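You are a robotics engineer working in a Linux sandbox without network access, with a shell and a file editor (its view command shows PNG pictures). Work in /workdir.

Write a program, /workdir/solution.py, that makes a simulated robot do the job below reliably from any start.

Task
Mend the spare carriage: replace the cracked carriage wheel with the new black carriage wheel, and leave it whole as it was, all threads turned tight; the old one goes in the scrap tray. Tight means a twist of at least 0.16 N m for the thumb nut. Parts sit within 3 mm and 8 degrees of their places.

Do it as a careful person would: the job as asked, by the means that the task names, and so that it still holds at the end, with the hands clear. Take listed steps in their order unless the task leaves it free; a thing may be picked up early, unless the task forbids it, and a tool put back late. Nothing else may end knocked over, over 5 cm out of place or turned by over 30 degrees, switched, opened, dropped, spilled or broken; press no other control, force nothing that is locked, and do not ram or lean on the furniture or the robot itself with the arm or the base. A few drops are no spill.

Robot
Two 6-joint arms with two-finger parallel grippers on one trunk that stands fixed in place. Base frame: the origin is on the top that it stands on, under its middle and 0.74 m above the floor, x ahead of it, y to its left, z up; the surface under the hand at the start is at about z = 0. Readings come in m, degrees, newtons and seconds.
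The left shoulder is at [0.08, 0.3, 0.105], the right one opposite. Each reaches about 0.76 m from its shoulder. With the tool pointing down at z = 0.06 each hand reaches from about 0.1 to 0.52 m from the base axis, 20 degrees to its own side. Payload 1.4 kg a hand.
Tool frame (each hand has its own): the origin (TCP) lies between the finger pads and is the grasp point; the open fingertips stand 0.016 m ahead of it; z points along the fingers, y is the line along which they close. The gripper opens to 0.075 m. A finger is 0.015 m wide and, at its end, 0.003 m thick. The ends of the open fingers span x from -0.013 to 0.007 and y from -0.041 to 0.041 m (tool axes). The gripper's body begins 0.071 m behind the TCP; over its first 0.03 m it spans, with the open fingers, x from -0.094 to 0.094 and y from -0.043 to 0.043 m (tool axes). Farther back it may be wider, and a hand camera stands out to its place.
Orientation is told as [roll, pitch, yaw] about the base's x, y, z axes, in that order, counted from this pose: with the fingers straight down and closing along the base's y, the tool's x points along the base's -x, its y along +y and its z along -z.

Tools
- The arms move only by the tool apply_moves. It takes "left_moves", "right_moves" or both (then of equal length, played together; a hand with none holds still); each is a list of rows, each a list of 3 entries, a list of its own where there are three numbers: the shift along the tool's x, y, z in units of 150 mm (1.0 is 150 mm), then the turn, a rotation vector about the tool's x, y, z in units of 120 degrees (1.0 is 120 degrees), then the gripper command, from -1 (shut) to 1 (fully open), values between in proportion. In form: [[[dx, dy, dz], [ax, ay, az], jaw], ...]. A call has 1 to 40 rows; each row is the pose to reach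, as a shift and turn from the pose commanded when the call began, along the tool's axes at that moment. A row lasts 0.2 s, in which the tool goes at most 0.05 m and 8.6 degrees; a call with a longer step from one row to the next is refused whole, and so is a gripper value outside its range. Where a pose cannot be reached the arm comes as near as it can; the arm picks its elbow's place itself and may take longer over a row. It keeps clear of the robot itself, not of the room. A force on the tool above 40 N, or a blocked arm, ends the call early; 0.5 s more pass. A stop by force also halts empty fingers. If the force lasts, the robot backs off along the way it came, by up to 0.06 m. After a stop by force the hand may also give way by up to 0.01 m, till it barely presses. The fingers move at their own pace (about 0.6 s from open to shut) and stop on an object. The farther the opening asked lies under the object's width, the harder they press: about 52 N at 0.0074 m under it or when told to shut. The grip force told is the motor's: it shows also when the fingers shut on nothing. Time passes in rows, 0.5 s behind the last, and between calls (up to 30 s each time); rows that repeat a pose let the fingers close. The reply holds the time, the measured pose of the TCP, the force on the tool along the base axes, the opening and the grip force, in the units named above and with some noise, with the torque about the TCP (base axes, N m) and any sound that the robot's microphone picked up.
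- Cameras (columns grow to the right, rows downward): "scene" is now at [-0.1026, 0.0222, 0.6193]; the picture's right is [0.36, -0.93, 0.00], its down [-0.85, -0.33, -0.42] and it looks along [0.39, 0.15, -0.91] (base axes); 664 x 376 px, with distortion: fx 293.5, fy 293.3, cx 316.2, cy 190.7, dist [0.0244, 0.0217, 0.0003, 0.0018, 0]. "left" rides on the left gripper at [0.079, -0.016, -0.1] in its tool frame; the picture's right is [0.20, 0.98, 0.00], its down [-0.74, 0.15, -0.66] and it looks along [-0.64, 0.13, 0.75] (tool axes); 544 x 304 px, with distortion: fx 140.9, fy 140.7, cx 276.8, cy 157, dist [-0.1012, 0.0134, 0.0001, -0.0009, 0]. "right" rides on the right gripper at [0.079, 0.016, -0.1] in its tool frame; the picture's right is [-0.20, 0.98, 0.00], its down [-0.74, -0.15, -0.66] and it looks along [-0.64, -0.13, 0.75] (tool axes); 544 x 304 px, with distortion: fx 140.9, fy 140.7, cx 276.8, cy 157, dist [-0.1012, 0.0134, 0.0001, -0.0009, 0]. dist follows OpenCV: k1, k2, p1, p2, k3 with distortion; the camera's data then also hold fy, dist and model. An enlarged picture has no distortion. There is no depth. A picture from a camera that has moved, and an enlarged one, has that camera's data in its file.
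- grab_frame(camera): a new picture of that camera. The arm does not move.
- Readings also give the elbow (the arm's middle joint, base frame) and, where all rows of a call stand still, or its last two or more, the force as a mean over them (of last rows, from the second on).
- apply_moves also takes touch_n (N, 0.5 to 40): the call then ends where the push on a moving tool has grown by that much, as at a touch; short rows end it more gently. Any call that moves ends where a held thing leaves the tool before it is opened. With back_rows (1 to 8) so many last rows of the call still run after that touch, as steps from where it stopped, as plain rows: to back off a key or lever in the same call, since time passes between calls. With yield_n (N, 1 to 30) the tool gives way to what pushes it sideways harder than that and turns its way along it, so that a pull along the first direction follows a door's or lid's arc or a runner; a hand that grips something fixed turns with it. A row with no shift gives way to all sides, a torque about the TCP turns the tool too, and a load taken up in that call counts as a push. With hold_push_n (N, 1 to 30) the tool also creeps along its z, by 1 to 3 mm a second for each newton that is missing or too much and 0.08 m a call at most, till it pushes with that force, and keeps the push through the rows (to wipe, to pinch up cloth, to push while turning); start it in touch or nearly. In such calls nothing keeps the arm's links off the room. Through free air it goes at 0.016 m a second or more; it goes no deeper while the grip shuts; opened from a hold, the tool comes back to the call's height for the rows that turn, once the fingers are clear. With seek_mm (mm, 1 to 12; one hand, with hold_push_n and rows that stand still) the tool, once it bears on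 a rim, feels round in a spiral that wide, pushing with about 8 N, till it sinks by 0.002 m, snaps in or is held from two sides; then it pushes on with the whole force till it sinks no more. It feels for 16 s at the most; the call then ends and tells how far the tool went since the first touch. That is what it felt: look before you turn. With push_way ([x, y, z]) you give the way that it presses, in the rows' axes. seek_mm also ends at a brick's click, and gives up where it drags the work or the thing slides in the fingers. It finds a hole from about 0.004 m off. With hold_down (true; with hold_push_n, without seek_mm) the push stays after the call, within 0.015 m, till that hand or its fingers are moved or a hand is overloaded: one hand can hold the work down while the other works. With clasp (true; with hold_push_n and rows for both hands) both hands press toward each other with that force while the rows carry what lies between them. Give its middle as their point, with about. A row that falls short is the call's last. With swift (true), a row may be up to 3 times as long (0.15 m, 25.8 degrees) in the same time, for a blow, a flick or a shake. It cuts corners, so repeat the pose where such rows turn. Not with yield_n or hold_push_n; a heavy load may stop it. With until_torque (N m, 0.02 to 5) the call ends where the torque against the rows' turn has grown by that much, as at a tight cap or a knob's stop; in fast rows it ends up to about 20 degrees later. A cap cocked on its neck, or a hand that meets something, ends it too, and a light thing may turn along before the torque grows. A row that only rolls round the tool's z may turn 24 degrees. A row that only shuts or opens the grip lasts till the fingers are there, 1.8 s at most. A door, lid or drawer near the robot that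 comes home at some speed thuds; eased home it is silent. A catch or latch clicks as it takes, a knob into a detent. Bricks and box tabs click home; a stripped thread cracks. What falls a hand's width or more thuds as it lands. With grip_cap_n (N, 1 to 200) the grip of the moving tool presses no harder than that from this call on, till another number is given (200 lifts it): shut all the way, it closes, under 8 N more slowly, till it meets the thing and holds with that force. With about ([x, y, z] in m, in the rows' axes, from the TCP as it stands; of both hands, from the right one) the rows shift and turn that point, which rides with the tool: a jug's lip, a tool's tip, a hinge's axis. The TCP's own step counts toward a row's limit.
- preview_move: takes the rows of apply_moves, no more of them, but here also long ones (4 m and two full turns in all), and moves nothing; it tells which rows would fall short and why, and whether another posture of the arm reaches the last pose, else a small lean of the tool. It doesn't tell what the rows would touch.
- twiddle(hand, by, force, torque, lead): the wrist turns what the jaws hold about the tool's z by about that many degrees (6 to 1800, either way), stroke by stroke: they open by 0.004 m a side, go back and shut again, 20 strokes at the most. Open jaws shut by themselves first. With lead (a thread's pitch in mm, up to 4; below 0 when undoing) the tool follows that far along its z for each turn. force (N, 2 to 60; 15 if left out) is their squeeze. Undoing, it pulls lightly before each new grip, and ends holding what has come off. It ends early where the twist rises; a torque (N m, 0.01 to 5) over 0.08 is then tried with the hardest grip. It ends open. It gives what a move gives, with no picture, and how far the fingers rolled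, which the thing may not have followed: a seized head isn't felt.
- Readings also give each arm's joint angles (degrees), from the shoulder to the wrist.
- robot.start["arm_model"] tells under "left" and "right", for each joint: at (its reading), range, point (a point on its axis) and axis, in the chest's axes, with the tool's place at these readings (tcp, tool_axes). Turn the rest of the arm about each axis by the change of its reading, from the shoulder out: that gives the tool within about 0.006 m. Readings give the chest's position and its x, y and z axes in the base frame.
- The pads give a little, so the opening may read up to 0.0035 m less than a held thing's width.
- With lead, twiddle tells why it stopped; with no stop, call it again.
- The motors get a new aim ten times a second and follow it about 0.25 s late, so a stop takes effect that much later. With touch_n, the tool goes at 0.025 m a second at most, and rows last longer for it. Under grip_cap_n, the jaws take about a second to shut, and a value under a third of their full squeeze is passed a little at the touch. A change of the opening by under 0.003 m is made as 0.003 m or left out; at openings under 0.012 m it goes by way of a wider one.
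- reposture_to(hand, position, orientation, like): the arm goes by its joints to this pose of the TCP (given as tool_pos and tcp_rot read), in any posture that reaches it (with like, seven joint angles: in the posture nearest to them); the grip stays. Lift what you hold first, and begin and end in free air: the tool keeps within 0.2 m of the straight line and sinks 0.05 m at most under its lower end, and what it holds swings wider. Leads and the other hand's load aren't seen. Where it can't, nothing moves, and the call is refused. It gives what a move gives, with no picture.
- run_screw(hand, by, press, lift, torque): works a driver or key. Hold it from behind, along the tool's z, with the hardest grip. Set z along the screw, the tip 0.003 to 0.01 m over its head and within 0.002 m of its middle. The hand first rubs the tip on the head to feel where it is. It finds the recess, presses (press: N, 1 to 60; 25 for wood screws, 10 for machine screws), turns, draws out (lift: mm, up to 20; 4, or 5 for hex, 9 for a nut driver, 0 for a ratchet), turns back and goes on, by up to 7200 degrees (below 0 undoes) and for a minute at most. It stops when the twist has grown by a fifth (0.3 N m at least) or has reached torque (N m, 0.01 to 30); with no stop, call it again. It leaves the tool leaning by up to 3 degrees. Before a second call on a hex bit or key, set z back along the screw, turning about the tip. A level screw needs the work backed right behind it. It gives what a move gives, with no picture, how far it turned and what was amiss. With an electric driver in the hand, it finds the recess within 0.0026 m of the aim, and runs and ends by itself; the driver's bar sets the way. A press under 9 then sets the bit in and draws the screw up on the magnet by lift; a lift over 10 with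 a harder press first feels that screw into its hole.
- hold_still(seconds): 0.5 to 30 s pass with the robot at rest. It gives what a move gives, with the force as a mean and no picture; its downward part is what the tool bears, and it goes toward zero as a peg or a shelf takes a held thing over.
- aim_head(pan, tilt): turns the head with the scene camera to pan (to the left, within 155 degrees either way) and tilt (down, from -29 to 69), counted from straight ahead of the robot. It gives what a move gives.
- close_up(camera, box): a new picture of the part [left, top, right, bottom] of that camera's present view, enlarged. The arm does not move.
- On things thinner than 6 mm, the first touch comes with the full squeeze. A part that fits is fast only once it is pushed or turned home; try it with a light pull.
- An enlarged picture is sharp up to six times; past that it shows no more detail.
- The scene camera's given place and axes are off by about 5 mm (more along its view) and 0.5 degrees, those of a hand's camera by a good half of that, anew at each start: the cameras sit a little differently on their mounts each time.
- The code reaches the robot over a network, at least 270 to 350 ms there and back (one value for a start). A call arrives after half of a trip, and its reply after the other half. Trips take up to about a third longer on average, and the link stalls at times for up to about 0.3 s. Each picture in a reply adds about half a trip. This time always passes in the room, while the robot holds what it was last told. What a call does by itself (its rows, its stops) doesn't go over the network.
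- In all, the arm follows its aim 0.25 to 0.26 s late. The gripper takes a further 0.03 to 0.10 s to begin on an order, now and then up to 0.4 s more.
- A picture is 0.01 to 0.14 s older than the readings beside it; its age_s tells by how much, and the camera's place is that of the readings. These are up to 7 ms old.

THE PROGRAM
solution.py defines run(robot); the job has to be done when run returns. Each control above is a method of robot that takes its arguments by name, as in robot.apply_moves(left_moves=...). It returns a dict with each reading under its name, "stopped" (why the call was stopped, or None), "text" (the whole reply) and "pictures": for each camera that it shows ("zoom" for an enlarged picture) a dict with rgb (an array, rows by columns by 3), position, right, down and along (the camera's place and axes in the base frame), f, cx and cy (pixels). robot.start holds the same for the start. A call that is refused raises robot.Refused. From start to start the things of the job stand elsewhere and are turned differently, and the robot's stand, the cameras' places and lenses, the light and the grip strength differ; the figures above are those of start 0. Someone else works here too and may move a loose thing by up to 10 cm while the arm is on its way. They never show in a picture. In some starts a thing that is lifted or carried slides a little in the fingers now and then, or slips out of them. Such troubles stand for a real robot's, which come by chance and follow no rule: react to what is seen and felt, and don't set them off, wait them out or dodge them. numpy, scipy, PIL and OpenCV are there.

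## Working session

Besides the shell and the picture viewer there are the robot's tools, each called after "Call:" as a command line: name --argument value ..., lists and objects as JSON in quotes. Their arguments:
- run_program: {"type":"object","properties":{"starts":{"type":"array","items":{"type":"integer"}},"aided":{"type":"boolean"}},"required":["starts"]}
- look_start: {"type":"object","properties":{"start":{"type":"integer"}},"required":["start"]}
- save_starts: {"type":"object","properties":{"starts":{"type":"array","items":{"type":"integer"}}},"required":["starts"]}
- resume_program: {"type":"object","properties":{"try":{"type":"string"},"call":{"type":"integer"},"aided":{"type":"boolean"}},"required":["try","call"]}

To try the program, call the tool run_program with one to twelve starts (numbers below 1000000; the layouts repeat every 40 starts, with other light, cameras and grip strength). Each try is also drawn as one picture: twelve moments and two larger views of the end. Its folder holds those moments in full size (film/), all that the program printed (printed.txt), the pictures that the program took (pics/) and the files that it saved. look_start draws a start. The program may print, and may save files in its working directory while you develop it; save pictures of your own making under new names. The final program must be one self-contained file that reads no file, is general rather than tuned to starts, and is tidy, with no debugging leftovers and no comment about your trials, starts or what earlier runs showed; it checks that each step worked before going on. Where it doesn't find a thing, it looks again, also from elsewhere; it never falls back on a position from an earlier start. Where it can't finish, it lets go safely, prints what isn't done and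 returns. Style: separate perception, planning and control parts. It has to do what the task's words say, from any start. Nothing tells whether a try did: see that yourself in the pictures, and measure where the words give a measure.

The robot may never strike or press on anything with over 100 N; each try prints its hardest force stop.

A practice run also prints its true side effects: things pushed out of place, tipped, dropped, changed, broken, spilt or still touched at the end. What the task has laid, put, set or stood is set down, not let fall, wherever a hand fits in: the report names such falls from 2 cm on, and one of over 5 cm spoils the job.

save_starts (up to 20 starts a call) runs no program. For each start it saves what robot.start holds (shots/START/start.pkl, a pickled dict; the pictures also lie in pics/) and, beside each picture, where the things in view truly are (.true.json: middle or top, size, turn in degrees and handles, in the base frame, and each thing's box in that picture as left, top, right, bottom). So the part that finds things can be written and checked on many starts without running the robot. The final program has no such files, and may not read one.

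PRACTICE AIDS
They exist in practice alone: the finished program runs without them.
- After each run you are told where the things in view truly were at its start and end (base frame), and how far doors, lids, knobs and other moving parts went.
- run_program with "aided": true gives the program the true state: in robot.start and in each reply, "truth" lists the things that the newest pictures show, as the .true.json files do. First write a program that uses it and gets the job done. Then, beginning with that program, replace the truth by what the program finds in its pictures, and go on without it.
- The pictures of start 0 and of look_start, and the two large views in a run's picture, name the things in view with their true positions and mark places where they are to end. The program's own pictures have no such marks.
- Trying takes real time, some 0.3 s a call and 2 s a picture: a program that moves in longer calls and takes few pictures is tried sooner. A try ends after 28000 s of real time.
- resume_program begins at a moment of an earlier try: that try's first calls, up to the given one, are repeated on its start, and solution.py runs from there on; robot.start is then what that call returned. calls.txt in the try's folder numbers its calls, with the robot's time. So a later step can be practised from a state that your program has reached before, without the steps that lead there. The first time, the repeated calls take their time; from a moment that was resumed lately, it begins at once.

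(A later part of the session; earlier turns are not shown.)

```bash
cd /workdir; cat src/a_geometry.py src/b_models.py
```

```text
"""Mend the spare carriage: swap its cracked wheel for the new one.

The arms are soft and their readings are millimetres and degrees off, so every
approach is measured with the hand camera against a model of the parts.

Sections: geometry, models of the things, perception, planning, control, the job.
Lengths are in metres, angles in degrees, poses are 4 x 4 matrices.
"""
import collections
import contextlib
import copy
import functools
import itertools

import cv2
import numpy as np
from scipy import linalg, ndimage, spatial
from scipy.spatial.transform import Rotation


# ======================================================================
# Geometry
# ======================================================================

MM = 0.001
UP = np.array([0.0, 0.0, 1.0])
FINGERS_DOWN = np.diag([-1.0, 1.0, -1.0])


def frame(rot=None, pos=None):
    out = np.eye(4)
    if rot is not None:
        out[:3, :3] = rot
    if pos is not None:
        out[:3, 3] = pos
    return out


def shift(x=0.0, y=0.0, z=0.0):
    return frame(pos=(x, y, z))


def spin(axis, degrees):
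    """Pure rotation about the axis 'x', 'y' or 'z'."""
    c, s = np.cos(np.radians(degrees)), np.sin(np.radians(degrees))
    i, j = {"x": (1, 2), "y": (2, 0), "z": (0, 1)}[axis]
    out = np.eye(4)
    out[i, i], out[i, j], out[j, i], out[j, j] = c, -s, s, c
    return out


def inverse(pose):
    return frame(pose[:3, :3].T, -pose[:3, :3].T @ pose[:3, 3])


def moved(pose, points):
    """Points carried by a pose, or by each of a stack of poses."""
    if pose.ndim == 2:
        return np.asarray(points) @ pose[:3, :3].T + pose[:3, 3]
    return np.asarray(points) @ np.swapaxes(pose[..., :3, :3], -1, -2) + pose[..., None, :3, 3]


def rotations(vectors):
    """Rotation matrices of rotation vectors (radians)."""
    return Rotation.from_rotvec(np.reshape(vectors, (-1, 3))).as_matrix().reshape(np.shape(vectors) + (3,))


def pose_error(target, pose):
    """Shift and rotation vector, along the base's axes, from a pose to a target."""
    turn = target[..., :3, :3] @ np.swapaxes(pose[..., :3, :3], -1, -2)
    vectors = Rotation.from_matrix(turn.reshape(-1, 3, 3)).as_rotvec().reshape(turn.shape[:-1])
    return np.concatenate([target[..., :3, 3] - pose[..., :3, 3], vectors], -1)


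def corrected(pose, error):
    """A pose after a shift and a turn along the base's axes."""
    out = np.array(pose)
    out[..., :3, :3] = rotations(error[..., 3:]) @ pose[..., :3, :3]
    out[..., :3, 3] += error[..., :3]
    return out


def from_twist(twist):
    """Pose from a shift and a rotation vector (radians)."""
    return frame(rotations(twist[3:]), twist[:3])


def to_twist(pose):
    return np.r_[pose[:3, 3], Rotation.from_matrix(pose[:3, :3]).as_rotvec()]


def between(a, b, share):
    """The pose that share of the way from a to b."""
    return a @ from_twist(to_twist(inverse(a) @ b) * share)


def gap(a, b):
    """Distance and angle between two poses."""
    twist = to_twist(inverse(a) @ b)
    return np.linalg.norm(twist[:3]), np.degrees(np.linalg.norm(twist[3:]))


def wrapped(degrees, period=360.0):
    return (degrees + period / 2) % period - period / 2


def bearing(vector):
    return np.degrees(np.arctan2(vector[..., 1], vector[..., 0]))


def heading(pose):
    return bearing(pose[:3, 0])


def tilt(pose):
    return np.degrees(np.arccos(np.clip(pose[2, 2], -1.0, 1.0)))


def upright(pos, yaw=0.0):
    return frame(pos=pos) @ spin("z", yaw)


def turned_like(pose, like):
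    """A pose turned about its own z so that its x comes nearest to that of another."""
    return pose @ spin("z", bearing(pose[:3, :3].T @ like[:3, 0]))


def unit(vectors):
    vectors = np.asarray(vectors, float)
    return vectors / np.maximum(np.linalg.norm(vectors, axis=-1, keepdims=True), 1e-12)


# ======================================================================
# Models of the things
# ======================================================================
# A model is a list of pieces, from the lowest up. A piece hides what lies
# under it and shows edges. Each edge says how its inside differs from its
# outside: weights on log red, green and blue, and the step that counts fully.

CONTRASTS = {
    "steel": ((0.0, 0.0, 1.0), 0.45),
    "dark": ((-0.3, -0.4, -0.3), 0.45),
    "light": ((0.3, 0.4, 0.3), 0.35),
    "brass": ((0.6, 0.4, -1.0), 0.5),
    "blue": ((-1.0, 0.0, 1.0), 0.5),
    "red": ((1.0, -1.0, 0.0), 0.4),
    "not red": ((-1.0, 1.0, 0.0), 0.4),
    "grey": ((-1.0, 0.0, 1.0), 0.25),
    "any": ((0.0, 0.0, 0.0), 0.3),
}
CONTRAST_NAMES = list(CONTRASTS)
CONTRAST_WEIGHTS = np.array([np.array(w) / step for w, step in CONTRASTS.values()], np.float32)
ANY = CONTRAST_NAMES.index("any")

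# The carriage's frame: x runs from the single post to the pair, z = 0 is the table.
POSTS = np.array([[-40.0, 0.0], [36.0, 52.0], [36.0, -52.0]]) * MM
POST_TOP, POST_SHOULDER, PITCH = 65 * MM, 60.5 * MM, 1.25 * MM
NEST_HALF = np.array([81.0, 94.0]) * MM
WHEEL_SEAT, SPACER_SEAT, TOP_PLATE_SEAT, NUT_SEAT = 20 * MM, 32 * MM, 44 * MM, 53 * MM
NUT_TRAVEL = POST_SHOULDER - NUT_SEAT
NUT_HEIGHT, WHEEL_HEIGHT, SPACER_HEIGHT = 14 * MM, 12 * MM, 12 * MM
TOP_PLATE_THICKNESS, BLOCK_TOP, BLOCK_MIDDLE = 8 * MM, 28 * MM, 32 * MM
TRAY_HALF, TRAY_RIM, TRAY_FLOOR = np.array([65.0, 55.0]) * MM, 30 * MM, 4 * MM
FINGERTIP, BACK_OF_HAND, LINK_RADIUS, ELBOW_RADIUS = 16 * MM, (-0.044, 0.0, -0.11), 0.05, 0.08


def edge_rows(points, tangents, contrast):
    """Edge samples as rows: point, tangent (inside on its left), contrast."""
    return np.c_[points, unit(tangents), np.full(len(points), CONTRAST_NAMES.index(contrast))]


def circle_points(radius, z, angles, centre=(0.0, 0.0)):
    return np.c_[centre[0] + radius * np.cos(angles), centre[1] + radius * np.sin(angles),
                 np.full(len(angles), z)]


def circle(radius, z, contrast, centre=(0.0, 0.0), count=24, start=0.0, sweep=2 * np.pi):
    angles = start + (np.arange(count) + 0.5) / max(count, 1) * sweep
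    tangents = np.sign(sweep) * np.c_[-np.sin(angles), np.cos(angles), np.zeros(count)]
    return edge_rows(circle_points(radius, z, angles, centre), tangents, contrast)


def line(a, b, contrast, spacing=4 * MM):
    a, b = np.array(a, float), np.array(b, float)
    count = max(1, int(round(np.linalg.norm(b - a) / spacing)))
    shares = (np.arange(count)[:, None] + 0.5) / count
    return edge_rows(a + shares * (b - a), np.tile(b - a, (count, 1)), contrast)


def rectangle(x0, x1, y0, y1):
    return np.array([[x0, y0], [x1, y0], [x1, y1], [x0, y1]])


class Piece:
    """A convex piece with edges that look the same from everywhere."""

    def __init__(self, hull=(), edges=(), is_round=False):
        self.hull, self.round = np.array(hull, float).reshape(-1, 3), is_round
        self.fixed = np.vstack([np.zeros((0, 7)), *edges])

    def edges(self, eye):
        return self.fixed


class Drum(Piece):
    """A cylinder along z, with edges on its top and under it; its outline depends on where it is seen from.

    Seen at a slope below 'glare', an end mirrors its surroundings and only its near rim shows.
    Chamfers of the size 'bevel' lie beyond its ends; they show only from the side.
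    """

    def __init__(self, radius, z0, z1, contrast=None, edges=(), count=40, under=(), glare=0.0, bevel=0.0):
        angles = np.linspace(0, 2 * np.pi, 20, endpoint=False)
        super().__init__(np.vstack([circle_points(radius, z, angles) for z in (z0, z1)]), edges, True)
        self.radius, self.z0, self.z1, self.contrast = radius, z0, z1, contrast
        self.count, self.under, self.glare, self.bevel = count, under, glare, bevel

    def edges(self, eye):
        aside = np.hypot(eye[0], eye[1])
        rows = [self.fixed if eye[2] > self.z1 + 0.15 * aside else self.fixed[:0]]
        rows += self.under if eye[2] < self.z0 - 0.15 * aside else []
        if self.contrast is not None:
            toward, half = np.arctan2(eye[1], eye[0]), np.arccos(min(1.0, self.radius / max(aside, 1e-9)))
            extra = self.bevel * max(0.0, 1.0 - abs(eye[2] - (self.z0 + self.z1) / 2) / max(aside, 1e-9))
            for z, start, way in ((self.z1 + extra, toward + half, 1), (self.z0 - extra, toward - half, -1)):
                beyond = way * (eye[2] - z)
                sweep = way * (2 * (np.pi - half) if beyond > self.glare * aside else -2 * half)
                rows.append(circle(self.radius, z, "any" if 0 < beyond < self.glare * aside else self.contrast,
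                                   count=round(self.count * abs(sweep) / (2 * np.pi)), start=start, sweep=sweep))
            if half > 0.1:
                low, high = (circle_points(self.radius, z, np.array([toward - half, toward + half]))
                             for z in (self.z0, self.z1))
                rows += [line(high[0], low[0], self.contrast, 3 * MM), line(low[1], high[1], self.contrast, 3 * MM)]
        return np.vstack(rows)


class Slab(Piece):
    """An upright prism; shows the top edge of a side that faces away, else the bottom edge."""

    def __init__(self, corners, z0, z1, contrast=None, sides=None, edges=(), spacing=4 * MM):
        super().__init__([[*c, z] for c in corners for z in (z0, z1)], edges)
        if sides is None:
            sides = [(a + (b - a) * 0.06, b - (b - a) * 0.06) for a, b in zip(corners, np.roll(corners, -1, 0))]
        self.sides = [(np.array(a), np.array(b), *(line([*a, z], [*b, z], contrast, spacing) for z in (z0, z1)))
                      for a, b in (sides if contrast else [])]

    def edges(self, eye):
        rows = [self.fixed]
        for a, b, bottom, top in self.sides:
            faces_eye = (b - a)[1] * (eye[0] - a[0]) - (b - a)[0] * (eye[1] - a[1]) > 0
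            rows.append(bottom if faces_eye else top)
        return np.vstack(rows)


def placed(model, pose):
    """A model is a list of (piece, pose); this gives it at another pose."""
    return [(piece, pose @ at) for piece, at in model]


def model_of(*pieces):
    return [(piece, np.eye(4)) for piece in pieces]


def masked(model):
    """The same shape, only to hide things."""
    return [(Piece(piece.hull, is_round=piece.round), at) for piece, at in model]


def height_round(model, post):
    """How high a model reaches round a post; 0 if it does not reach there."""
    hulls = [moved(at, piece.hull) for piece, at in model]
    return max([0.0] + [hull[:, 2].max() for hull in hulls if ((hull.min(0)[:2] < post) & (post < hull.max(0)[:2])).all()])


def make_base():
    top = 8.4 * MM
    holes = [circle(2.45 * MM, top, "dark", (x * MM, y * MM), 10) for x in (-5.1, -25.1, -45.1) for y in (-50, 50)]
    return model_of(Slab(rectangle(-61.7, 61.7, -74.7, 74.7) * MM, top, top, "steel", edges=holes))


def make_wheel(tyre):
    rings = [circle(9.45 * MM, WHEEL_HEIGHT, "red", count=28), circle(6.5 * MM, WHEEL_HEIGHT, "not red", count=20)]
    return model_of(Drum(18.5 * MM, 3 * MM, 9 * MM, tyre, bevel=3 * MM), Drum(13 * MM, 11 * MM, WHEEL_HEIGHT, edges=rings))


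def make_nut(bore, rim="brass"):
    bottom, top = ([circle(4.2 * MM, z, bore, count=16, sweep=way * 2 * np.pi)] for z, way in ((0.0, -1), (NUT_HEIGHT, 1)))
    return model_of(Drum(7.5 * MM, 0.0, 3.8 * MM, "any", count=32, under=bottom, glare=99.0),
                    Drum(14.65 * MM, 3.8 * MM, NUT_HEIGHT, rim, top, glare=0.45))


def make_top_plate():
    def sides(*rows):
        return [(np.array(row[:2]) * MM, np.array(row[2:]) * MM) for row in rows]

    def holes(posts):
        return [circle(4.6 * MM, TOP_PLATE_THICKNESS, "any", post, 12) for post in posts]

    stem = Slab(rectangle(-55, 21, -15, 15) * MM, 0.0, TOP_PLATE_THICKNESS, "blue", edges=holes(POSTS[:1]),
                sides=sides((-51, -15, 17, -15), (17, 15, -51, 15), (-55, 11, -55, -11)), spacing=3 * MM)
    bar = Slab(rectangle(21, 51, -67, 67) * MM, 0.0, TOP_PLATE_THICKNESS, "blue", edges=holes(POSTS[1:]),
               sides=sides((21, -21, 21, -63), (25, -67, 47, -67), (51, -63, 51, 63), (47, 67, 25, 67),
                           (21, 63, 21, 21)), spacing=3 * MM)
    block = Slab(rectangle(17, 47, -10, 10) * MM, TOP_PLATE_THICKNESS, BLOCK_TOP)
    return model_of(stem, bar, block)


def make_tray():
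    (x, y), corner = TRAY_HALF, 10 * MM
    sides = [((corner - x, -y), (x - corner, -y)), ((x, corner - y), (x, y - corner)),
             ((x - corner, y), (corner - x, y)), ((-x, y - corner), (-x, corner - y))]
    return model_of(Slab(rectangle(-x, x, -y, y), 1 * MM, TRAY_RIM, "red", sides=sides))


def make_post(length):
    return model_of(Drum(4 * MM, 0.0, length))


def make_hand(opening):
    """The hand as its camera sees it, in the tool's frame."""
    tip = [(6.5, 0, 16), (-6, 0, 16), (6.5, 3, 16), (-6, 3, 16), (9, 0, -11), (-27, 0, -11), (6, 8.5, -11), (-27, 8.5, -11)]
    root = [(9, 0, -11), (-27, 0, -11), (6, 8.5, -11), (-27, 8.5, -11),
            (12, 0, -60), (-70, 0, -60), (8, 33, -60), (-70, 33, -60)]
    pieces = [Piece((np.array(points) * MM + (0, opening / 2, 0)) * (1, side, 1))
              for side in (1, -1) for points in (tip, root)]
    body = Piece([(x, y, z) for x in (-0.095, 0.012) for y in (-0.05, 0.05) for z in (-0.062, -0.12)])
    return model_of(*pieces, body)


def make_fingertips(opening):
    """The outlines of the two fingertips, in the tool's frame."""
    def tip(side):
        def at(x, y, z):
            return x * MM, side * (opening / 2 + y * MM), z * MM
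        runs = [(at(4.4, 7.6, -8), at(5.8, 2.9, 13)), (at(5.5, 2.2, 15.6), at(5.5, 0.2, 15.6)),
                (at(3.5, 0, 15.6), at(-4.5, 0, 15.6)), (at(-7, 0, 13.6), at(-15, 0, 6))]
        return Piece(edges=[line(*(run if side < 0 else run[::-1]), "any", 1 * MM) for run in runs])
    return model_of(tip(1), tip(-1))


def make_box(x0, x1, y, z0, z1):
    return Slab(rectangle(x0, x1, -y, y), z0, z1)


HAND_BODY = [make_box(-0.094, 0.012, 0.05, -0.13, -0.071), make_box(0.012, 0.094, 0.03, -0.115, -0.071),
             make_box(-0.07, 0.012, 0.06, -0.071, -0.03), make_box(-0.04, 0.01, 0.048, -0.03, FINGERTIP)]
TRUNK = [(Drum(0.055, 0.0, 0.05), np.eye(4)), (Drum(0.03, 0.05, 0.45), spin("y", -11))] + [
    entry for y in (-0.3, 0.3) for entry in ((make_box(-0.045, 0.045, 0.105, 0.0, 0.015), shift(0.06, y)),
                                             (Drum(0.055, 0.0, 0.12), shift(0.08, y)))]
NEST = model_of(make_box(-NEST_HALF[0], NEST_HALF[0], NEST_HALF[1], 0.0, 8 * MM))
TRAY_WALLS = [(make_box(half - 7 * MM, half, other, 0.0, TRAY_RIM), spin("z", turn))
              for (half, other), turns in ((TRAY_HALF, (0, 180)), (TRAY_HALF[::-1], (90, 270))) for turn in turns]
BASE = make_base()
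NEW_WHEEL = make_wheel("dark")
CRACKED_WHEEL = make_wheel("any")
TOP_PLATE = make_top_plate()
NUT, LOOSE_NUT, GLEAMING_NUT = make_nut("any"), make_nut("dark"), make_nut("any", "any")
SPACER = model_of(Drum(8 * MM, 0.0, SPACER_HEIGHT, "any", [circle(4.5 * MM, SPACER_HEIGHT, "any", count=24)], 64))
LOOSE_SPACER = model_of(Drum(8 * MM, 0.0, SPACER_HEIGHT, "any", [circle(4.5 * MM, SPACER_HEIGHT, "dark")], 48, glare=99.0))


class Kind:
    """A sort of thing: its model, the headings to try, and its look from afar.

    The look is the colour that sets it off from the table (weights, and from where to where
    that counts) and the size and height of that patch. A part that gets handled also has the
    point between the pads, how high over its foot the fingertips stay, its width there, the
    tilts in which it may come to lie, and models of how it looks when it lies loose and when
    it mirrors the light.
    """

    def __init__(self, name, model, look, turns=(0.0,), point=None, tip=None, width=None, tilts=(0,), loose=None,
                 gleaming=None):
        self.name, self.model, self.look, self.turns, self.tilts = name, model, look, turns, tilts
        self.point, self.tip, self.width = point, tip, width
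        self.loose, self.gleaming = loose or model, gleaming or loose or model
        self.hull = np.vstack([moved(at, piece.hull) for piece, at in model])
        self.radius, self.height = np.linalg.norm(self.hull[:, :2], axis=1).max(), self.hull[:, 2].max()
        edges = np.vstack([moved(at, piece.edges(UP)[:, :3]) for piece, at in model])
        self.footprint = edges[::max(1, len(edges) // 24)] * (1, 1, 0) + 5 * MM * UP
        self.round, self.flat = len(turns) == 1, self
        self.levels = np.array((0, 8, 52, 62) if self.round else (0, 8, 20, 33, 50, 63)) * MM
        self.opening = None if width is None else width + 17 * MM

    def on_edge(self):
        """A round kind as one that stands on its edge and is gripped by its faces, and the former's pose in the latter."""
        stand = shift(z=self.radius) @ spin("x", 90) @ shift(z=-self.height / 2)
        kind = Kind(self.name, placed(self.model, stand), self.look, ALL_ROUND, point=self.radius * UP,
                    tip=self.radius - 5 * MM, width=self.height, gleaming=placed(self.gleaming, stand))
        kind.flat = self
        return kind, stand

    def ways_to_lie(self):
        """Poses in which it may lie on a level."""
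        return [spin("z", yaw) @ self.tipped(angle) for angle in self.tilts
                for yaw in (range(0, 360, 30) if angle % 180 else self.turns)]

    def tipped(self, angle):
        """Its pose when tipped about y, with its middle over the origin and its lowest point level with that."""
        pose = spin("y", angle) @ shift(z=-self.height / 2)
        return shift(z=-moved(pose, self.hull)[:, 2].min() if angle else self.height / 2) @ pose


def make_carriage(parts):
    """The carriage with these (model, pose) on it."""
    layers = [(masked(SPACER), shift(*post, WHEEL_SEAT - SPACER_HEIGHT)) for post in POSTS] + list(parts)
    for post in POSTS:
        top = max(height_round(placed(model, at), post) for model, at in layers)
        if top < POST_TOP:
            layers.append((make_post(POST_TOP - top), shift(*post, top)))
    return BASE + [entry for model, at in sorted(layers, key=lambda layer: layer[1][2, 3]) for entry in placed(model, at)]


BLUE, RED, BRASS = ((-1, 0, 1), (0.6, 0.9)), ((1, -1, 0), (0.2, 0.4)), ((0.2, 0.8, -1), (0.12, 0.35))
BLACK, GREY = ((-0.6, -0.7, 0.3), (0.1, 0.45)), ((-1, 0, 1), (0.1, 0.35))
ALL_ROUND = tuple(range(0, 360, 10))
WHOLE_CARRIAGE = make_carriage([(TOP_PLATE, shift(z=TOP_PLATE_SEAT))] + [
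    (model, shift(*post, z)) for post in POSTS
    for model, z in ((masked(NEW_WHEEL), WHEEL_SEAT), (masked(SPACER), SPACER_SEAT), (NUT, NUT_SEAT))])

CARRIAGE_KIND = Kind("carriage", WHOLE_CARRIAGE, (*BLUE, 0.05, 0.05), ALL_ROUND)
TRAY_KIND = Kind("scrap tray", make_tray(), (*RED, 0.06, 0.015), ALL_ROUND[:18])
TOP_PLATE_KIND = Kind("top plate", TOP_PLATE, (*BLUE, 0.05, 0.008), ALL_ROUND, (BLOCK_MIDDLE, 0, 18 * MM), 11 * MM, 20 * MM)
NUT_KIND = Kind("thumb nut", NUT, (*BRASS, 0.016, 0.01), point=(0, 0, 9 * MM), tip=4 * MM, width=30 * MM,
                tilts=(0, 45, 90, 135, 180), loose=LOOSE_NUT, gleaming=GLEAMING_NUT)
SPACER_KIND = Kind("spacer", SPACER, (*GREY, 0.011, 0.007), point=(0, 0, 7 * MM), tip=2.5 * MM, width=16 * MM,
                   tilts=(0, 90), loose=LOOSE_SPACER)
NEW_WHEEL_KIND, CRACKED_WHEEL_KIND = (
    Kind(name, model, (*colour, 0.02, 0.007), point=(0, 0, 6 * MM), tip=1.5 * MM, width=37 * MM, tilts=(0, 30, 60, 90))
    for name, model, colour in (("new wheel", NEW_WHEEL, BLACK), ("cracked wheel", CRACKED_WHEEL, GREY)))
```

```bash
cd /workdir; cat src/f_plan.py
```

```text
# ======================================================================
# Planning: grips, places and routes
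# ======================================================================
# Far places are reached with the fingers leaning outward, near ones with them
# leaning inward, about the line along which they close; the pads then still lie
# flat on an upright part.

LEANS = (0, 5, 10, 15, 20, 25, 30, 35, 40, -10, -20, -30, -40)
MOST_LEAN, ANY_LEAN = 40, sorted(range(-170, 181, 10), key=abs)
YAWS = np.arange(-135, 136, 15)
OVER_POSTS = POST_TOP + 14 * MM


def grip_on(kind, lean, turn=0.0):
    """The tool's pose in a part's frame."""
    angle = np.radians(lean)
    depth = kind.point[2] - kind.tip - 6 * MM * abs(np.sin(angle))
    beyond = depth / np.cos(angle) if abs(lean) <= MOST_LEAN else 3 * MM
    return upright(kind.point, turn) @ spin("y", -lean) @ frame(FINGERS_DOWN) @ shift(z=beyond - FINGERTIP)


def excess_lean(grip):
    """By how much a part stays tipped when it is set down with a grip that leans too far for the table."""
    lean = np.degrees(np.arctan2(grip[0, 2], -grip[2, 2]))
    return round(lean - np.clip(lean, -MOST_LEAN, MOST_LEAN))


def raised(pose, height):
    return shift(z=height) @ pose


def rise_for(pose, on_post):
    """How far a part is lifted straight up from a pose."""
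    return max(OVER_POSTS - pose[2, 3], 0.024) if on_post else 0.04


def finger_points(opening):
    """Points on the fingers' outsides, from the tips up."""
    sections = ((16, -6, 6, 3), (3, -16, 8, 6), (-11, -27, 9, 8.5), (-23, -38, 9, 12), (-35, -48, 10, 16),
                (-47, -59, 11, 20), (-60, -70, 12, 25))
    return np.array([(x * MM, side * (opening / 2 + thick * MM), z * MM) for z, x0, x1, thick in sections
                     for x in np.linspace(x0, x1, 3) for side in (1, -1)])


def body_points():
    """Points on the hand's body and camera."""
    grids = [np.linspace(low, high, np.ceil((high - low) / (0.025, 0.025, 0.06)).astype(int)[k] + 1)[:, k]
             for low, high in ((box.hull.min(0), box.hull.max(0)) for box in HAND_BODY[:2]) for k in range(3)]
    return np.array([point for box in (grids[:3], grids[3:]) for point in itertools.product(*box)])


BODY_POINTS = body_points()


class Boxes:
    """The pieces of a model as boxes and cylinders, to keep clear of."""

    def __init__(self, model):
        self.solids = [(inverse(at @ frame(pos=(piece.hull.min(0) + piece.hull.max(0)) / 2)), np.ptp(piece.hull, axis=0) / 2,
                        piece.round) for piece, at in model if len(piece.hull)]

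    def clearance(self, points):
        least = np.full(points.shape[:-1], 1.0)
        for into, half, is_round in self.solids:
            way = np.abs(moved(into, points))
            out = np.stack([np.hypot(way[..., 0], way[..., 1]), way[..., 2]], -1) - half[1:] if is_round else way - half
            least = np.minimum(least, np.linalg.norm(np.maximum(out, 0), axis=-1) + np.minimum(out.max(-1), 0))
        return least


def shortfall(clearance, wanted):
    """By what share the least clearance of each set of points falls short of the wanted one."""
    return np.maximum(0.0, 1.0 - clearance.min(-1) / wanted)


class Transfer:
    """How an arm is to move a part: its grip, and the part's poses at the start and at the end."""

    def __init__(self, cost, grip, start, end):
        self.cost, self.grip, self.start, self.end = cost, grip, start, end


class Strokes:
    """How a nut is to be turned: with what lean, and between which headings (the first is the lower)."""

    def __init__(self, lean, low, high):
        self.lean, self.low, self.high, self.middle = lean, low, high, (low + high) / 2
        self.grip = grip_on(NUT_KIND, lean)


class Planner:
    """Plans for one arm that handles a part (or none), while the other arm rests."""

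    def __init__(self, bench, arm, other, part=None):
        self.bench, self.arm, self.part = bench, arm, part
        self.boxes = Boxes(bench.things(without=part, hollow=True) + TRUNK)
        bones, tool = other.chain.bones(other.rest), other.chain.pose(other.rest)
        self.other = spatial.cKDTree(np.vstack([np.linspace(a, b, 6) for a, b in zip(bones, bones[1:])]
                                               + [moved(tool, BODY_POINTS[::4]), tool[None, :3, 3]]))

    def outward(self, pose):
        return bearing(pose[:2, 3] - self.arm.chain.foot)

    def crowding(self, joints, points):
        """How near the arm comes to the room and to the other arm; 'points' are those of its hand."""
        wrist = self.arm.chain.bones(joints)[:, 3:]
        room = self.bench.room
        near_room = np.concatenate([room.clearance(points), room.clearance(wrist) - LINK_RADIUS], 1)
        near_arm = np.concatenate([self.other.query(points[:, ::3])[0], self.other.query(wrist)[0] - LINK_RADIUS], 1)
        return 1.5 * shortfall(near_room, 0.03) + 20.0 * shortfall(near_arm - LINK_RADIUS, 0.03) ** 2

    def finger_ways(self, tools, place):
        """Points of the fingers that must be clear of things; round a part that lies astray, all that they pass."""
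        kind = self.part.kind
        if place != "astray":
            return moved(tools, finger_points(kind.opening)[12 * (place == "carriage"):])
        points = moved(tools, np.vstack([finger_points(kind.opening), finger_points(kind.width)]))
        points[..., 2] = np.maximum(points[..., 2], points[..., 2].min(1, keepdims=True) + 6 * MM)
        return np.concatenate([points + height * UP for height in np.arange(0.0, 40.0, 9.0) * MM], 1)

    def grip_costs(self, poses, grip, place):
        """The cost of holding the part with a grip at each pose and above it; infinite if that cannot be."""
        tools = np.array(poses) @ grip
        joints, short = self.arm.joints_for(tools, margin=3.0)
        rise = rise_for(poses[0], place == "carriage") - 8 * MM
        above = self.arm.joints_for(raised(tools, rise), joints, margin=1.0)[1]
        costs, good = np.full(len(tools), np.inf), (short < 0.3 * MM) & (above < 0.3 * MM)
        if good.any():
            tools, joints = tools[good], joints[good]
            body, fingers = moved(tools, BODY_POINTS), moved(tools, finger_points(self.part.kind.opening))
            near_body = np.minimum(self.boxes.clearance(body), body[..., 2])
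            near_fingers = self.boxes.clearance(self.finger_ways(tools, place))
            costs[good] = (8.0 * shortfall(near_body, 0.02) ** 2 + 8.0 * shortfall(near_fingers, 0.01) ** 2
                           + self.crowding(joints, np.concatenate([body, fingers], 1))
                           + 5.0 * self.arm.chain.stretch(joints) ** 2 + (joints[:, -1] / 90.0) ** 2
                           + np.where(np.minimum(near_body.min(1), near_fingers.min(1) + 3 * MM) < 3 * MM, np.inf, 0.0))
            if place == "astray" and self.bench.over_nest([poses[0][:3, 3]], 0.02):
                costs[good] += 50.0 * (1.0 + tools[:, 2, 2])
            for tried in self.part.tried:
                costs[good] += 6.0 * np.exp(-((pose_error(tools, tried) / spread(0.03, 35.0)) ** 2).sum(1))
        return costs

    def ways_to_hold(self, pose, yaws=YAWS):
        """A round part may be thought of as turned any way; a tipped one as long as its y stays about level."""
        if not self.part.kind.round:
            return [pose]
        if tilt(pose) < 0.01:
            return [upright(pose[:3, 3], self.outward(pose) + yaw) for yaw in yaws]
        ways = [turned_like(pose, spin("y", 90)) @ spin("z", turn) for turn in range(0, 360, 15)]
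        return [way for way in ways if abs(way[2, 1]) < 0.2]

    def transfer(self, starts, ends, extra_costs, to_post):
        """The best way from one of the start poses to one of the end poses, or None."""
        best, kind = None, self.part.kind
        leans = ANY_LEAN if kind.round and self.part.place == "astray" else LEANS
        for lean, turn in itertools.product(leans, (0,) if kind.round else (0, 180)):
            grip = grip_on(kind, lean, turn)
            cost = 0.3 * (min(abs(lean), MOST_LEAN) / 10.0) ** 2 + abs(excess_lean(grip)) / 4.0
            if best is not None and cost > best.cost:
                continue
            taking = self.grip_costs(starts, grip, self.part.place)
            way = self.delivery(grip, ends, extra_costs, to_post) if np.isfinite(taking).any() else None
            if way is not None and (best is None or cost + taking.min() + way.cost < best.cost):
                best = Transfer(cost + taking.min() + way.cost, grip, starts[np.argmin(taking)], way.end)
        return best

    def delivery(self, grip, ends, extra_costs, to_post):
        """The best of the end poses for the part when it is held with a grip, or None."""
        ends = np.array(ends) @ self.part.kind.tipped(0 if to_post else excess_lean(grip))
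        costs = self.grip_costs(ends, grip, "carriage" if to_post else "table") + extra_costs
        return Transfer(costs.min(), grip, None, ends[np.argmin(costs)]) if np.isfinite(costs.min()) else None

    def vantage(self, spot, yaw, slant):
        """A pose of the tool, with about that yaw and lean, from which its camera looks down on a spot; or None."""
        height = 0.03 if self.bench.over_nest([spot], 0.05) else 0.01
        poses, choices = [upright((*spot[:2], height), self.outward(shift(*spot)) + turn) for turn in YAWS], []
        for lean in (-10, 0, 10, 20, 30, 45):
            grip = spin("y", -lean) @ frame(FINGERS_DOWN) @ shift(-0.02, 0.0, -0.1)
            costs = self.grip_costs(poses, grip, "table") + ((YAWS - yaw) / 40.0) ** 2 + abs(lean - slant) / 10.0
            choices.append((costs.min(), poses[np.argmin(costs)] @ grip))
        cost, tool = min(choices, key=lambda choice: choice[0])
        return tool if np.isfinite(cost) else None

    def strokes(self):
        """The best lean and span for turning the part, a nut, on its post, or None."""
        seat = self.bench.carriage @ self.part.seat
        poses, choices = self.ways_to_hold(seat), []
        for lean in LEANS[:6]:
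            costs = self.grip_costs(poses, grip_on(NUT_KIND, lean), "carriage")
            for steps in (3, 4, 6, 8, 10, 12):
                spans = np.lib.stride_tricks.sliding_window_view(costs, steps + 1)
                totals = 0.6 * spans.mean(1) + 0.4 * spans.max(1) + 0.3 * (lean / 10.0) ** 2 + 24.0 / steps
                choices += [(total, lean, k, k + steps) for k, total in enumerate(totals)]
        cost, lean, low, high = min(choices)
        return Strokes(lean, *(self.outward(seat) + YAWS[[low, high]])) if np.isfinite(cost) else None

    def places_in_tray(self, yaws=YAWS[5:-5:2]):
        """Poses on the tray's floor, and their costs; tipping the part gives the hand more reach."""
        offsets = [(x * 24 * MM, y * 15 * MM) for x in (0, -1, 1) for y in (0, -1, 1)]
        ways = [(raised(way, 0.4 * MM * tip) @ self.part.kind.tipped(-tip), 15.0 * np.hypot(*offset) + tip / 3.0)
                for offset in offsets for tip in (0, 7, 14)
                for way in self.ways_to_hold(self.bench.tray.pose @ shift(*offset, TRAY_FLOOR), yaws)]
        return [pose for pose, _ in ways], np.array([cost for _, cost in ways])

    def places_on_table(self, taker, shunned):
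        """Poses on bare table, handy for the arm that takes the part from there, and their costs."""
        kind, bench = self.part.kind, self.bench
        spots = bench.room.free_spots(0.6 * kind.radius + 0.012)
        costs = 3.0 * np.linalg.norm(spots - bench.carriage[:3, 3], axis=1)
        for arm in (self.arm, taker):
            reach = np.linalg.norm(spots[:, :2] - arm.chain.foot, axis=1)
            costs += (np.maximum(0.0, np.abs(reach - 0.29) - 0.05) / 0.08) ** 2
        spots, costs = spots[costs < 10.0], costs[costs < 10.0]
        any_way = not kind.round or self.part.place in ("astray", "hand")
        turns = np.array((0, -30, 30, -60, 60, -90, 90) if any_way else (0, -45, 45))
        poses = np.tile(np.eye(4), (len(spots), len(turns), 1, 1))
        poses[..., :3, :3] = rotations(np.radians(bearing(spots[:, :2] - taker.chain.foot)[:, None] + turns)[..., None] * UP)
        poses[..., :3, 3] = spots[:, None]
        points = moved(poses, kind.footprint)
        keep_off = Boxes(bench.things(without=self.part) + TRUNK + shunned)
        room = np.minimum(keep_off.clearance(points), bench.room.elbow_room_at(points) + 0.01).min(-1)
        costs = costs[:, None] + (turns / 60.0) ** 2 + 4.0 * np.maximum(0.0, 1.0 - room / 0.06) ** 2
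        costs[room < 0.02] = np.inf
        chosen = []
        for k in np.argsort(costs.min(1))[:np.isfinite(costs.min(1)).sum()]:
            if len(chosen) < 14 and (np.linalg.norm(spots[chosen] - spots[k], axis=1) > 0.035).all():
                chosen.append(k)
        usable = np.isfinite(costs[chosen])
        return list(poses[chosen][usable]), costs[chosen][usable]

    def route(self, goal, opening, load=()):
        """Postures that lead to a pose of the tool, clear of everything; 'load' are points in the tool's frame."""
        arm, points = self.arm, np.vstack([BODY_POINTS, finger_points(opening), np.reshape(load, (-1, 3))])
        ends = np.array([arm.joints, arm.joints_for(goal, lever=0.03)[0]])
        tools, routes = arm.tool_at(ends), []
        for height, pull in itertools.product((0.0, 0.11, 0.15, 0.2), (0.0, 0.06, 0.13)):
            corners, away = tools.copy(), tools[:, :2, 3] - arm.chain.foot
            reach = np.linalg.norm(away, axis=1, keepdims=True)
            corners[:, :2, 3] -= unit(away) * np.clip(reach - max(0.2, reach.max() - 2 * pull), 0.0, 2 * pull)
            corners[:, 2, 3] = np.maximum(corners[:, 2, 3], height)
            stops = [ends[0], *arm.joints_for(corners, ends, lever=0.03, margin=1.0)[0], ends[1]]
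            postures = np.vstack([np.linspace(a, b, self.rows_between(a, b) + 1)[1:] for a, b in zip(stops, stops[1:])]
                                 + [ends[1]])
            swept = moved(arm.tool_at(postures), points)
            near = np.minimum(self.boxes.clearance(swept), swept[..., 2])
            routes.append((0.05 * len(postures) + (6.0 * shortfall(near, 0.02) ** 2 + self.crowding(postures, swept)).sum(),
                           postures))
        return min(routes, key=lambda item: item[0])[1]

    def rows_between(self, a, b):
        distance, angle = gap(self.arm.chain.pose(a), self.arm.chain.pose(b))
        return int(np.ceil(max(distance / 0.02, angle / 7.0, np.abs(a - b).max() / 7.0) - 0.02))
```

```bash
cd /workdir; cat src/h_worker.py
```

```text
# ======================================================================
# Control: handling the parts
# ======================================================================

class Worker:
    """What one arm can do at the bench. 'part' is what it holds, 'hold' that part's pose in the tool's frame."""

    SNUG_TWIST, TIGHT_TWIST = 0.2, 0.33
    CAREFUL, BRISK = 7.5, 16.0
    NUDGES = [(0.0, 0.0)] * 5 + [(radius * np.cos(angle), radius * np.sin(angle)) for radius in (1.2 * MM, 2.4 * MM)
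                                 for angle in np.radians([0, 180, 60, 240, 120, 300])]

    def __init__(self, bench, arm, other):
        self.bench, self.arm, self.other, self.eye = bench, arm, other, Eye(bench, arm)
        self.part, self.hold = None, None

    def planner(self, part=None):
        return Planner(self.bench, self.arm, self.other, part)

    @property
    def load(self):
        return placed(self.part.kind.model, self.arm.tool @ self.hold) if self.part else []

    # ---- moving about

    def rise(self, height, pace=5 * MM):
        self.arm.glide(raised(self.arm.tool, height), pace)

    def get_clear(self):
        """Go straight up until the fingers and what they hold are free of the posts and the table."""
        tool = self.arm.tool
        points = moved(tool, finger_points(self.arm.opening)[:6])
        if self.part is not None:
            points = np.vstack([points, moved(tool @ self.hold, self.part.kind.hull)])
        missing = (OVER_POSTS if self.bench.over_nest(points) else TRAY_RIM + 10 * MM) - points[:, 2].min()
        if missing > 8 * MM:
            self.rise(missing, 5 * MM if self.part is None else 3 * MM)

    def travel(self, tool, opening=None):
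        arm = self.arm
        self.get_clear()
        load = moved(self.hold, self.part.kind.hull[::3]) if self.part else ()
        postures = self.planner(self.part).route(tool, arm.opening if opening is None else opening, load)
        arm.move(arm.lead(postures), opening)

    def rest(self, opening=Arm.FULL_OPENING):
        if np.abs(self.arm.joints - self.arm.rest).max() > 5.0:
            self.travel(self.arm.tool_at(self.arm.rest), None if self.part else opening)

    def set_out(self):
        """Leave the start posture with the fingers drawn in, as things may stand close beside them."""
        self.arm.calibrate()
        self.rest(Arm.SLIM_OPENING)
        self.arm.move([], Arm.FULL_OPENING)

    def recover(self):
        """Note if the held part is gone, open an empty hand, and get clear."""
        arm, part = self.arm, self.part
        if part is not None:
            arm.send([], Arm.SHUT)
            if self.has_lost(part):
                self.part, part.place, part.pose = None, "lost", arm.tool @ self.hold
        if self.part is None and arm.jaw == -1.0:
            arm.move([], max(arm.opening + 0.015, 0.04))
        self.get_clear()

    # ---- looking

    def missing(self, part, what):
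        """Note a part as lost; gives the trouble to raise."""
        part.pose, part.place = self.bench.pose_of(part), "lost"
        return Trouble(f"the {part.kind.name} {what}")

    def look_at(self, part, near):
        """Measure where a part stands relative to the hand; from near, one that lies astray may be hidden."""
        if part.place == "carriage":
            self.eye.carriage(unsure=part if part.kind is NUT_KIND else None)
        elif not (self.eye.follow(part, near) or near if part.place == "astray" else self.eye.locate(part, self.load, near)):
            raise self.missing(part, "is not where it was")

    def lift_of(self, part):
        lift = self.eye.lift_of(part)
        if lift is None:
            raise self.missing(part, "is not seen on its post")
        return lift

    def look_for(self, part, spot, reach, vantage):
        """Look for a lost part on its post and round a spot."""
        self.travel(vantage, Arm.FULL_OPENING)
        if not (self.bench.over_nest([spot], 0.02) and self.eye.sees_on_post(part)):
            pose = self.eye.seek(part.kind, spot, reach)
            if pose is not None:
                self.bench.note_found(part, pose)

    # ---- taking and putting

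    def close_in(self, part, grip, like):
        """Bring the open fingers round a part; a round one is thought of as turned like a pose."""
        def goal(height=0.0):
            return raised(self.bench.pose_of(part, like) @ grip, height)

        arm, on_post = self.arm, part.place == "carriage"
        height = rise_for(self.bench.pose_of(part), on_post)
        part.tried.append(goal())
        if on_post and not self.eye.knows_carriage:
            self.travel(goal(height + 0.03), part.kind.opening)
            self.look_at(part, False)
        self.travel(goal(height), part.kind.opening)
        self.look_at(part, False)
        arm.glide(goal(0.6 * height))
        for _ in range(5):
            self.look_at(part, True)
            arm.settle(goal())
            if gap(arm.tool, goal())[0] < 2 * MM:
                return
        if gap(arm.tool, goal())[0] > (4 * MM if on_post else 6 * MM):
            raise self.missing(part, "does not come between the fingers")

    def has_lost(self, part):
        """Whether the shut fingers are too near each other to hold a part; they may have shut on a post."""
        return self.arm.opening < part.kind.width - 5 * MM

    def grips(self, kind):
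        return -4.5 * MM < self.arm.opening - kind.width < 2 * MM

    def check_hold(self):
        """Measure how the part lies in the fingers."""
        if self.has_lost(self.part):
            raise Trouble(f"the {self.part.kind.name} has left the fingers")
        self.hold = self.eye.hold_on(self.part.kind, self.hold)

    def pull_free(self, part):
        """Pull lightly on a gripped part on the carriage; False if the carriage comes along with it."""
        arm = self.arm
        start, read, level = arm.tool, arm.read[2, 3], self.eye.height_over_carriage(part)
        for height in np.arange(5.0, 18.0, 3.0) * MM:
            arm.glide(raised(start, height), 1.5 * MM)
            risen = arm.read[2, 3] - read
            if risen > 2.5 * MM:
                if self.eye.height_over_carriage(part) - level > max(1.8 * MM, 0.5 * risen):
                    return True
                if risen > 3.5 * MM:
                    break
        arm.glide(raised(start, -2 * MM), 1.5 * MM)
        return False

    def lift_off(self, part, like):
        """Lift a gripped part clear; False if it is still fast on the carriage."""
        arm, on_post, pose = self.arm, part.place == "carriage", self.bench.pose_of(part, like)
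        hold = self.eye.hold_on(part.kind, inverse(arm.tool) @ pose)
        if (on_post or self.eye.carriage_under(pose)) and not self.pull_free(part):
            return False
        self.part, self.hold, part.place, part.tried = part, hold, "hand", []
        arm.glide(raised(pose, rise_for(pose, on_post)) @ inverse(hold), 3 * MM if on_post else 5 * MM)
        return True

    def take(self, part, transfer):
        """Grip a part and lift it clear."""
        self.close_in(part, transfer.grip, transfer.start)
        self.arm.move([], Arm.SHUT)
        if not self.grips(part.kind):
            raise self.missing(part, "is not gripped")
        if not self.lift_off(part, transfer.start):
            raise self.missing(part, "does not come free of the carriage")

    def release(self, place):
        """Ease the press and open the fingers."""
        part, arm = self.part, self.arm
        arm.glide(arm.tool)
        pose = arm.tool @ self.hold
        arm.move([], part.kind.opening)
        self.part, part.place, part.pose = None, place, pose
        return pose

    def let_go(self):
        """Lower the held part where it is until it rests on something, and leave it there."""
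        arm = self.arm
        height = moved(arm.tool @ self.hold, self.part.kind.hull)[:, 2].min()
        arm.send(arm.lead(arm.line(raised(arm.tool, -height), 3 * MM)), touch_n=10.0)
        self.release("lost")
        self.rise(0.03)

    def place_in_tray(self, end):
        """Measure the tray from above it, and choose afresh where the held part goes."""
        self.look_at(self.bench.tray, False)
        planner = self.planner(self.part)
        way = planner.delivery(inverse(self.hold), *planner.places_in_tray([heading(end) - planner.outward(end)]), False)
        if way is None:
            raise Trouble("the tray is out of reach with this grip")
        self.arm.glide(raised(way.end, 0.04) @ inverse(self.hold))
        return way.end

    def set_down(self, end, place):
        """Stand the held part on the table or in the tray; one that is left tipped has to be looked for."""
        part, arm = self.part, self.arm
        self.travel(raised(end, 0.045) @ inverse(self.hold))
        self.check_hold()
        if place == "tray":
            end = self.place_in_tray(end)
        aim = end @ inverse(self.hold)
        slack = 8 * MM + 12 * MM * np.linalg.norm(aim[:2, 2])
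        arm.glide(raised(aim, 0.03))
        arm.settle(raised(aim, 10 * MM), 8)
        for depth in np.array([3.0, 7.0, 12.0]) * MM:
            before = arm.tool[2, 3]
            arm.glide(raised(aim, -depth), 2 * MM)
            above = arm.tool[2, 3] - aim[2, 3]
            if above < 1.5 * MM or (above < slack and before - arm.tool[2, 3] < 1.5 * MM):
                break
        if above > slack:
            self.bench.shunned += placed(part.kind.model, end)
            raise Trouble(f"something is in the way of the {part.kind.name}")
        pose = self.release(place)
        middle = moved(pose, part.kind.height / 2 * UP)
        part.pose = upright((*middle[:2], TRAY_FLOOR if place == "tray" else 0.0), heading(pose))
        self.rise(0.02)
        if tilt(end) > 20.0 or part.kind is not part.kind.flat or not self.eye.locate(part, near=True):
            part.place = "lost"

    def fit_on(self, end):
        """Thread the held part onto its post and slide it down; a nut stops where the thread begins."""
        part, arm = self.part, self.arm
        end, bias = inverse(self.bench.carriage) @ end, np.zeros(3)
        floor = POST_SHOULDER if part.kind is NUT_KIND else end[2, 3]

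        def aim(z, nudge=(0.0, 0.0)):
            pose = upright((*(end[:2, 3] + bias[:2] + nudge), z), heading(end) + bias[2])
            return self.bench.carriage @ pose @ inverse(self.hold)

        def measure():
            self.eye.carriage(self.load)
            self.check_hold()
            return inverse(self.bench.carriage) @ arm.tool @ self.hold

        self.travel(aim(OVER_POSTS + (0.0 if self.eye.knows_carriage else 0.03)))
        measure()
        arm.settle(aim(POST_TOP + 6 * MM))
        level = measure()[2, 3]
        for nudge in self.NUDGES:
            arm.press(aim(min(level, POST_TOP) - 8 * MM, nudge), aim(min(level, POST_TOP) + 3 * MM, nudge))
            pose = measure()
            level = pose[2, 3]
            if floor + 2 * MM < level < POST_SHOULDER - 2.5 * MM:
                arm.glide(aim(floor + 2 * MM), 2.5 * MM)
                arm.press(aim(floor - 4 * MM), aim(floor + 2 * MM), 10)
                pose = measure()
                level = pose[2, 3]
            miss = np.r_[end[:2, 3] + nudge - pose[:2, 3], 0.0 if part.kind.round else wrapped(heading(end) - heading(pose))]
            if level < floor + 2 * MM and np.linalg.norm(end[:2, 3] - pose[:2, 3]) < 3 * MM:
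                break
            bias += 0.4 * miss
        else:
            raise Trouble(f"the {part.kind.name} does not go onto its post")
        self.release("carriage")
        part.lift = floor - end[2, 3]
        self.rise(rise_for(self.bench.pose_of(part), True))
        if abs(self.lift_of(part) - part.lift) > 3 * MM:
            raise self.missing(part, "is not down in its place")

    # ---- turning the thumb nuts

    def arc(self, nut, strokes, start, end, pace, climb=0.0, press=0.0):
        """Commands that take the hand round a nut from one heading to another, up by 'climb' and bearing down by 'press'."""
        shares = np.linspace(0.0, 1.0, int(abs(end - start) / 5.0) + 2)[1:]
        foot = self.bench.pose_of(nut)[:3, 3] - press * UP
        tools = [upright(foot + share * climb * UP, start + share * (end - start)) @ strokes.grip for share in shares]
        return self.arm.lead(self.arm.paced(self.arm.postures_for(tools), pace))

    def turn(self, nut, strokes, start, end, pace, **options):
        """Grip the nut and turn it, following its thread. False if the twist ended that early."""
        arm = self.arm
        climb = np.clip(nut.lift + PITCH * (end - start) / 360.0, 0.0, NUT_TRAVEL) - nut.lift
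        press = (4 * MM if end < start else 1.5 * MM) * (nut.lift > NUT_TRAVEL - 1.2 * PITCH)
        commands = self.arc(nut, strokes, start, end, pace, climb, press)
        whole = arm.send(commands, Arm.SHUT, swift=pace > Arm.ROW_TURN, **options)
        if not self.grips(NUT_KIND):
            raise self.missing(nut, "is not gripped")
        if not (whole or options):
            raise Trouble(arm.stopped or "a pose is out of reach")
        nut.lift += climb if whole else 0.0
        return whole

    def swing_back(self, nut, strokes, end):
        """Open the fingers and take them round the nut to a heading."""
        arm = self.arm
        start = strokes.middle + wrapped(heading(arm.tool @ inverse(strokes.grip)) - strokes.middle)
        commands = self.arc(nut, strokes, start, end, 1.2 * self.BRISK)
        arm.move(commands + commands[-1:], NUT_KIND.opening, swift=True)
        goal = upright(self.bench.pose_of(nut)[:3, 3], end) @ strokes.grip
        if np.linalg.norm((arm.tool - goal)[:3, 3] * (1, 1, 1.3)) > 5 * MM:
            arm.settle(goal, 8)

    def review(self, nut, bias):
        """Set the count of a nut's turns right by how high the nut is seen; 'bias' is that measure's error."""
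        seen = self.lift_of(nut) - bias
        trust = 0.5 if abs(seen - nut.lift) < PITCH else 1.0
        nut.lift = float(np.clip(nut.lift + trust * (seen - nut.lift), 0.0, NUT_TRAVEL))

    def unscrew(self, nut, strokes):
        """Turn a nut off its thread and lift it away; the fingers never let go of it once it may be loose."""
        self.close_in(nut, strokes.grip, spin("z", strokes.low))
        span, bias = strokes.high - strokes.low, self.lift_of(nut) if nut.tight else 0.5 * MM
        for count in range(1, int(14 * 360 / span)):
            to_go = 360 * (NUT_TRAVEL - nut.lift) / PITCH
            last = to_go < 0.6 * span
            if last:
                self.turn(nut, strokes, strokes.low, strokes.high, self.CAREFUL, until_torque=self.SNUG_TWIST)
                if self.lift_off(nut, self.arm.tool @ inverse(strokes.grip)):
                    return
            else:
                end = strokes.low + min(span, to_go - 0.45 * span)
                self.turn(nut, strokes, strokes.low, end, self.CAREFUL if nut.tight else self.BRISK)
            nut.tight = False
            self.swing_back(nut, strokes, strokes.low)
            if count % 4 == 0 or last or span < to_go < 2 * span:
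                self.review(nut, bias)
        raise Trouble("the thumb nut does not come loose")

    def tighten(self, nut, strokes, friction):
        """Turn on in small steps until the twist, less the joints' own friction, is ample."""
        arm, yaw = self.arm, strokes.high
        arm.move([], Arm.SHUT)
        while yaw > strokes.low + 4.0 and self.grips(NUT_KIND):
            step = 4.0 if yaw == strokes.high or arm.twist - friction < 0.5 * self.TIGHT_TWIST else 2.0
            commands = self.arc(nut, strokes, yaw, yaw - step, 2.0)
            arm.move(commands + commands[-1:] * 2)
            yaw -= step
            if arm.twist - friction >= self.TIGHT_TWIST:
                return self.grips(NUT_KIND)
        return False

    def screw_down(self, nut, strokes):
        """Turn a nut down its thread and tight; one that binds high up is backed off first."""
        self.close_in(nut, strokes.grip, spin("z", strokes.high))
        span, frictions, binds = strokes.high - strokes.low, [], 0
        for count in range(1, int(16 * 360 / span)):
            brisk = count > 1 and not binds and nut.lift > 2 * PITCH
            free = self.turn(nut, strokes, strokes.high, strokes.low, self.BRISK if brisk else self.CAREFUL,
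                             until_torque=self.SNUG_TWIST)
            frictions, binds = frictions + [self.arm.twist] * free, 0 if free else binds + 1
            if binds > 2 and nut.lift > 2 * PITCH:
                self.swing_back(nut, strokes, strokes.low)
                self.turn(nut, strokes, strokes.low, strokes.high, self.CAREFUL)
            self.swing_back(nut, strokes, strokes.high)
            if count % 3 == 0 or binds:
                self.review(nut, 0.4 * MM)
            if binds and nut.lift <= 2 * PITCH:
                nut.tight = self.tighten(nut, strokes, max(np.median(frictions or [0.1]), 0.0))
                if nut.tight:
                    self.arm.move([], NUT_KIND.opening)
                    nut.lift, self.arm.in_step = 0.0, False
                    return
                self.swing_back(nut, strokes, strokes.high)
        raise Trouble("the thumb nut does not get tight")
```

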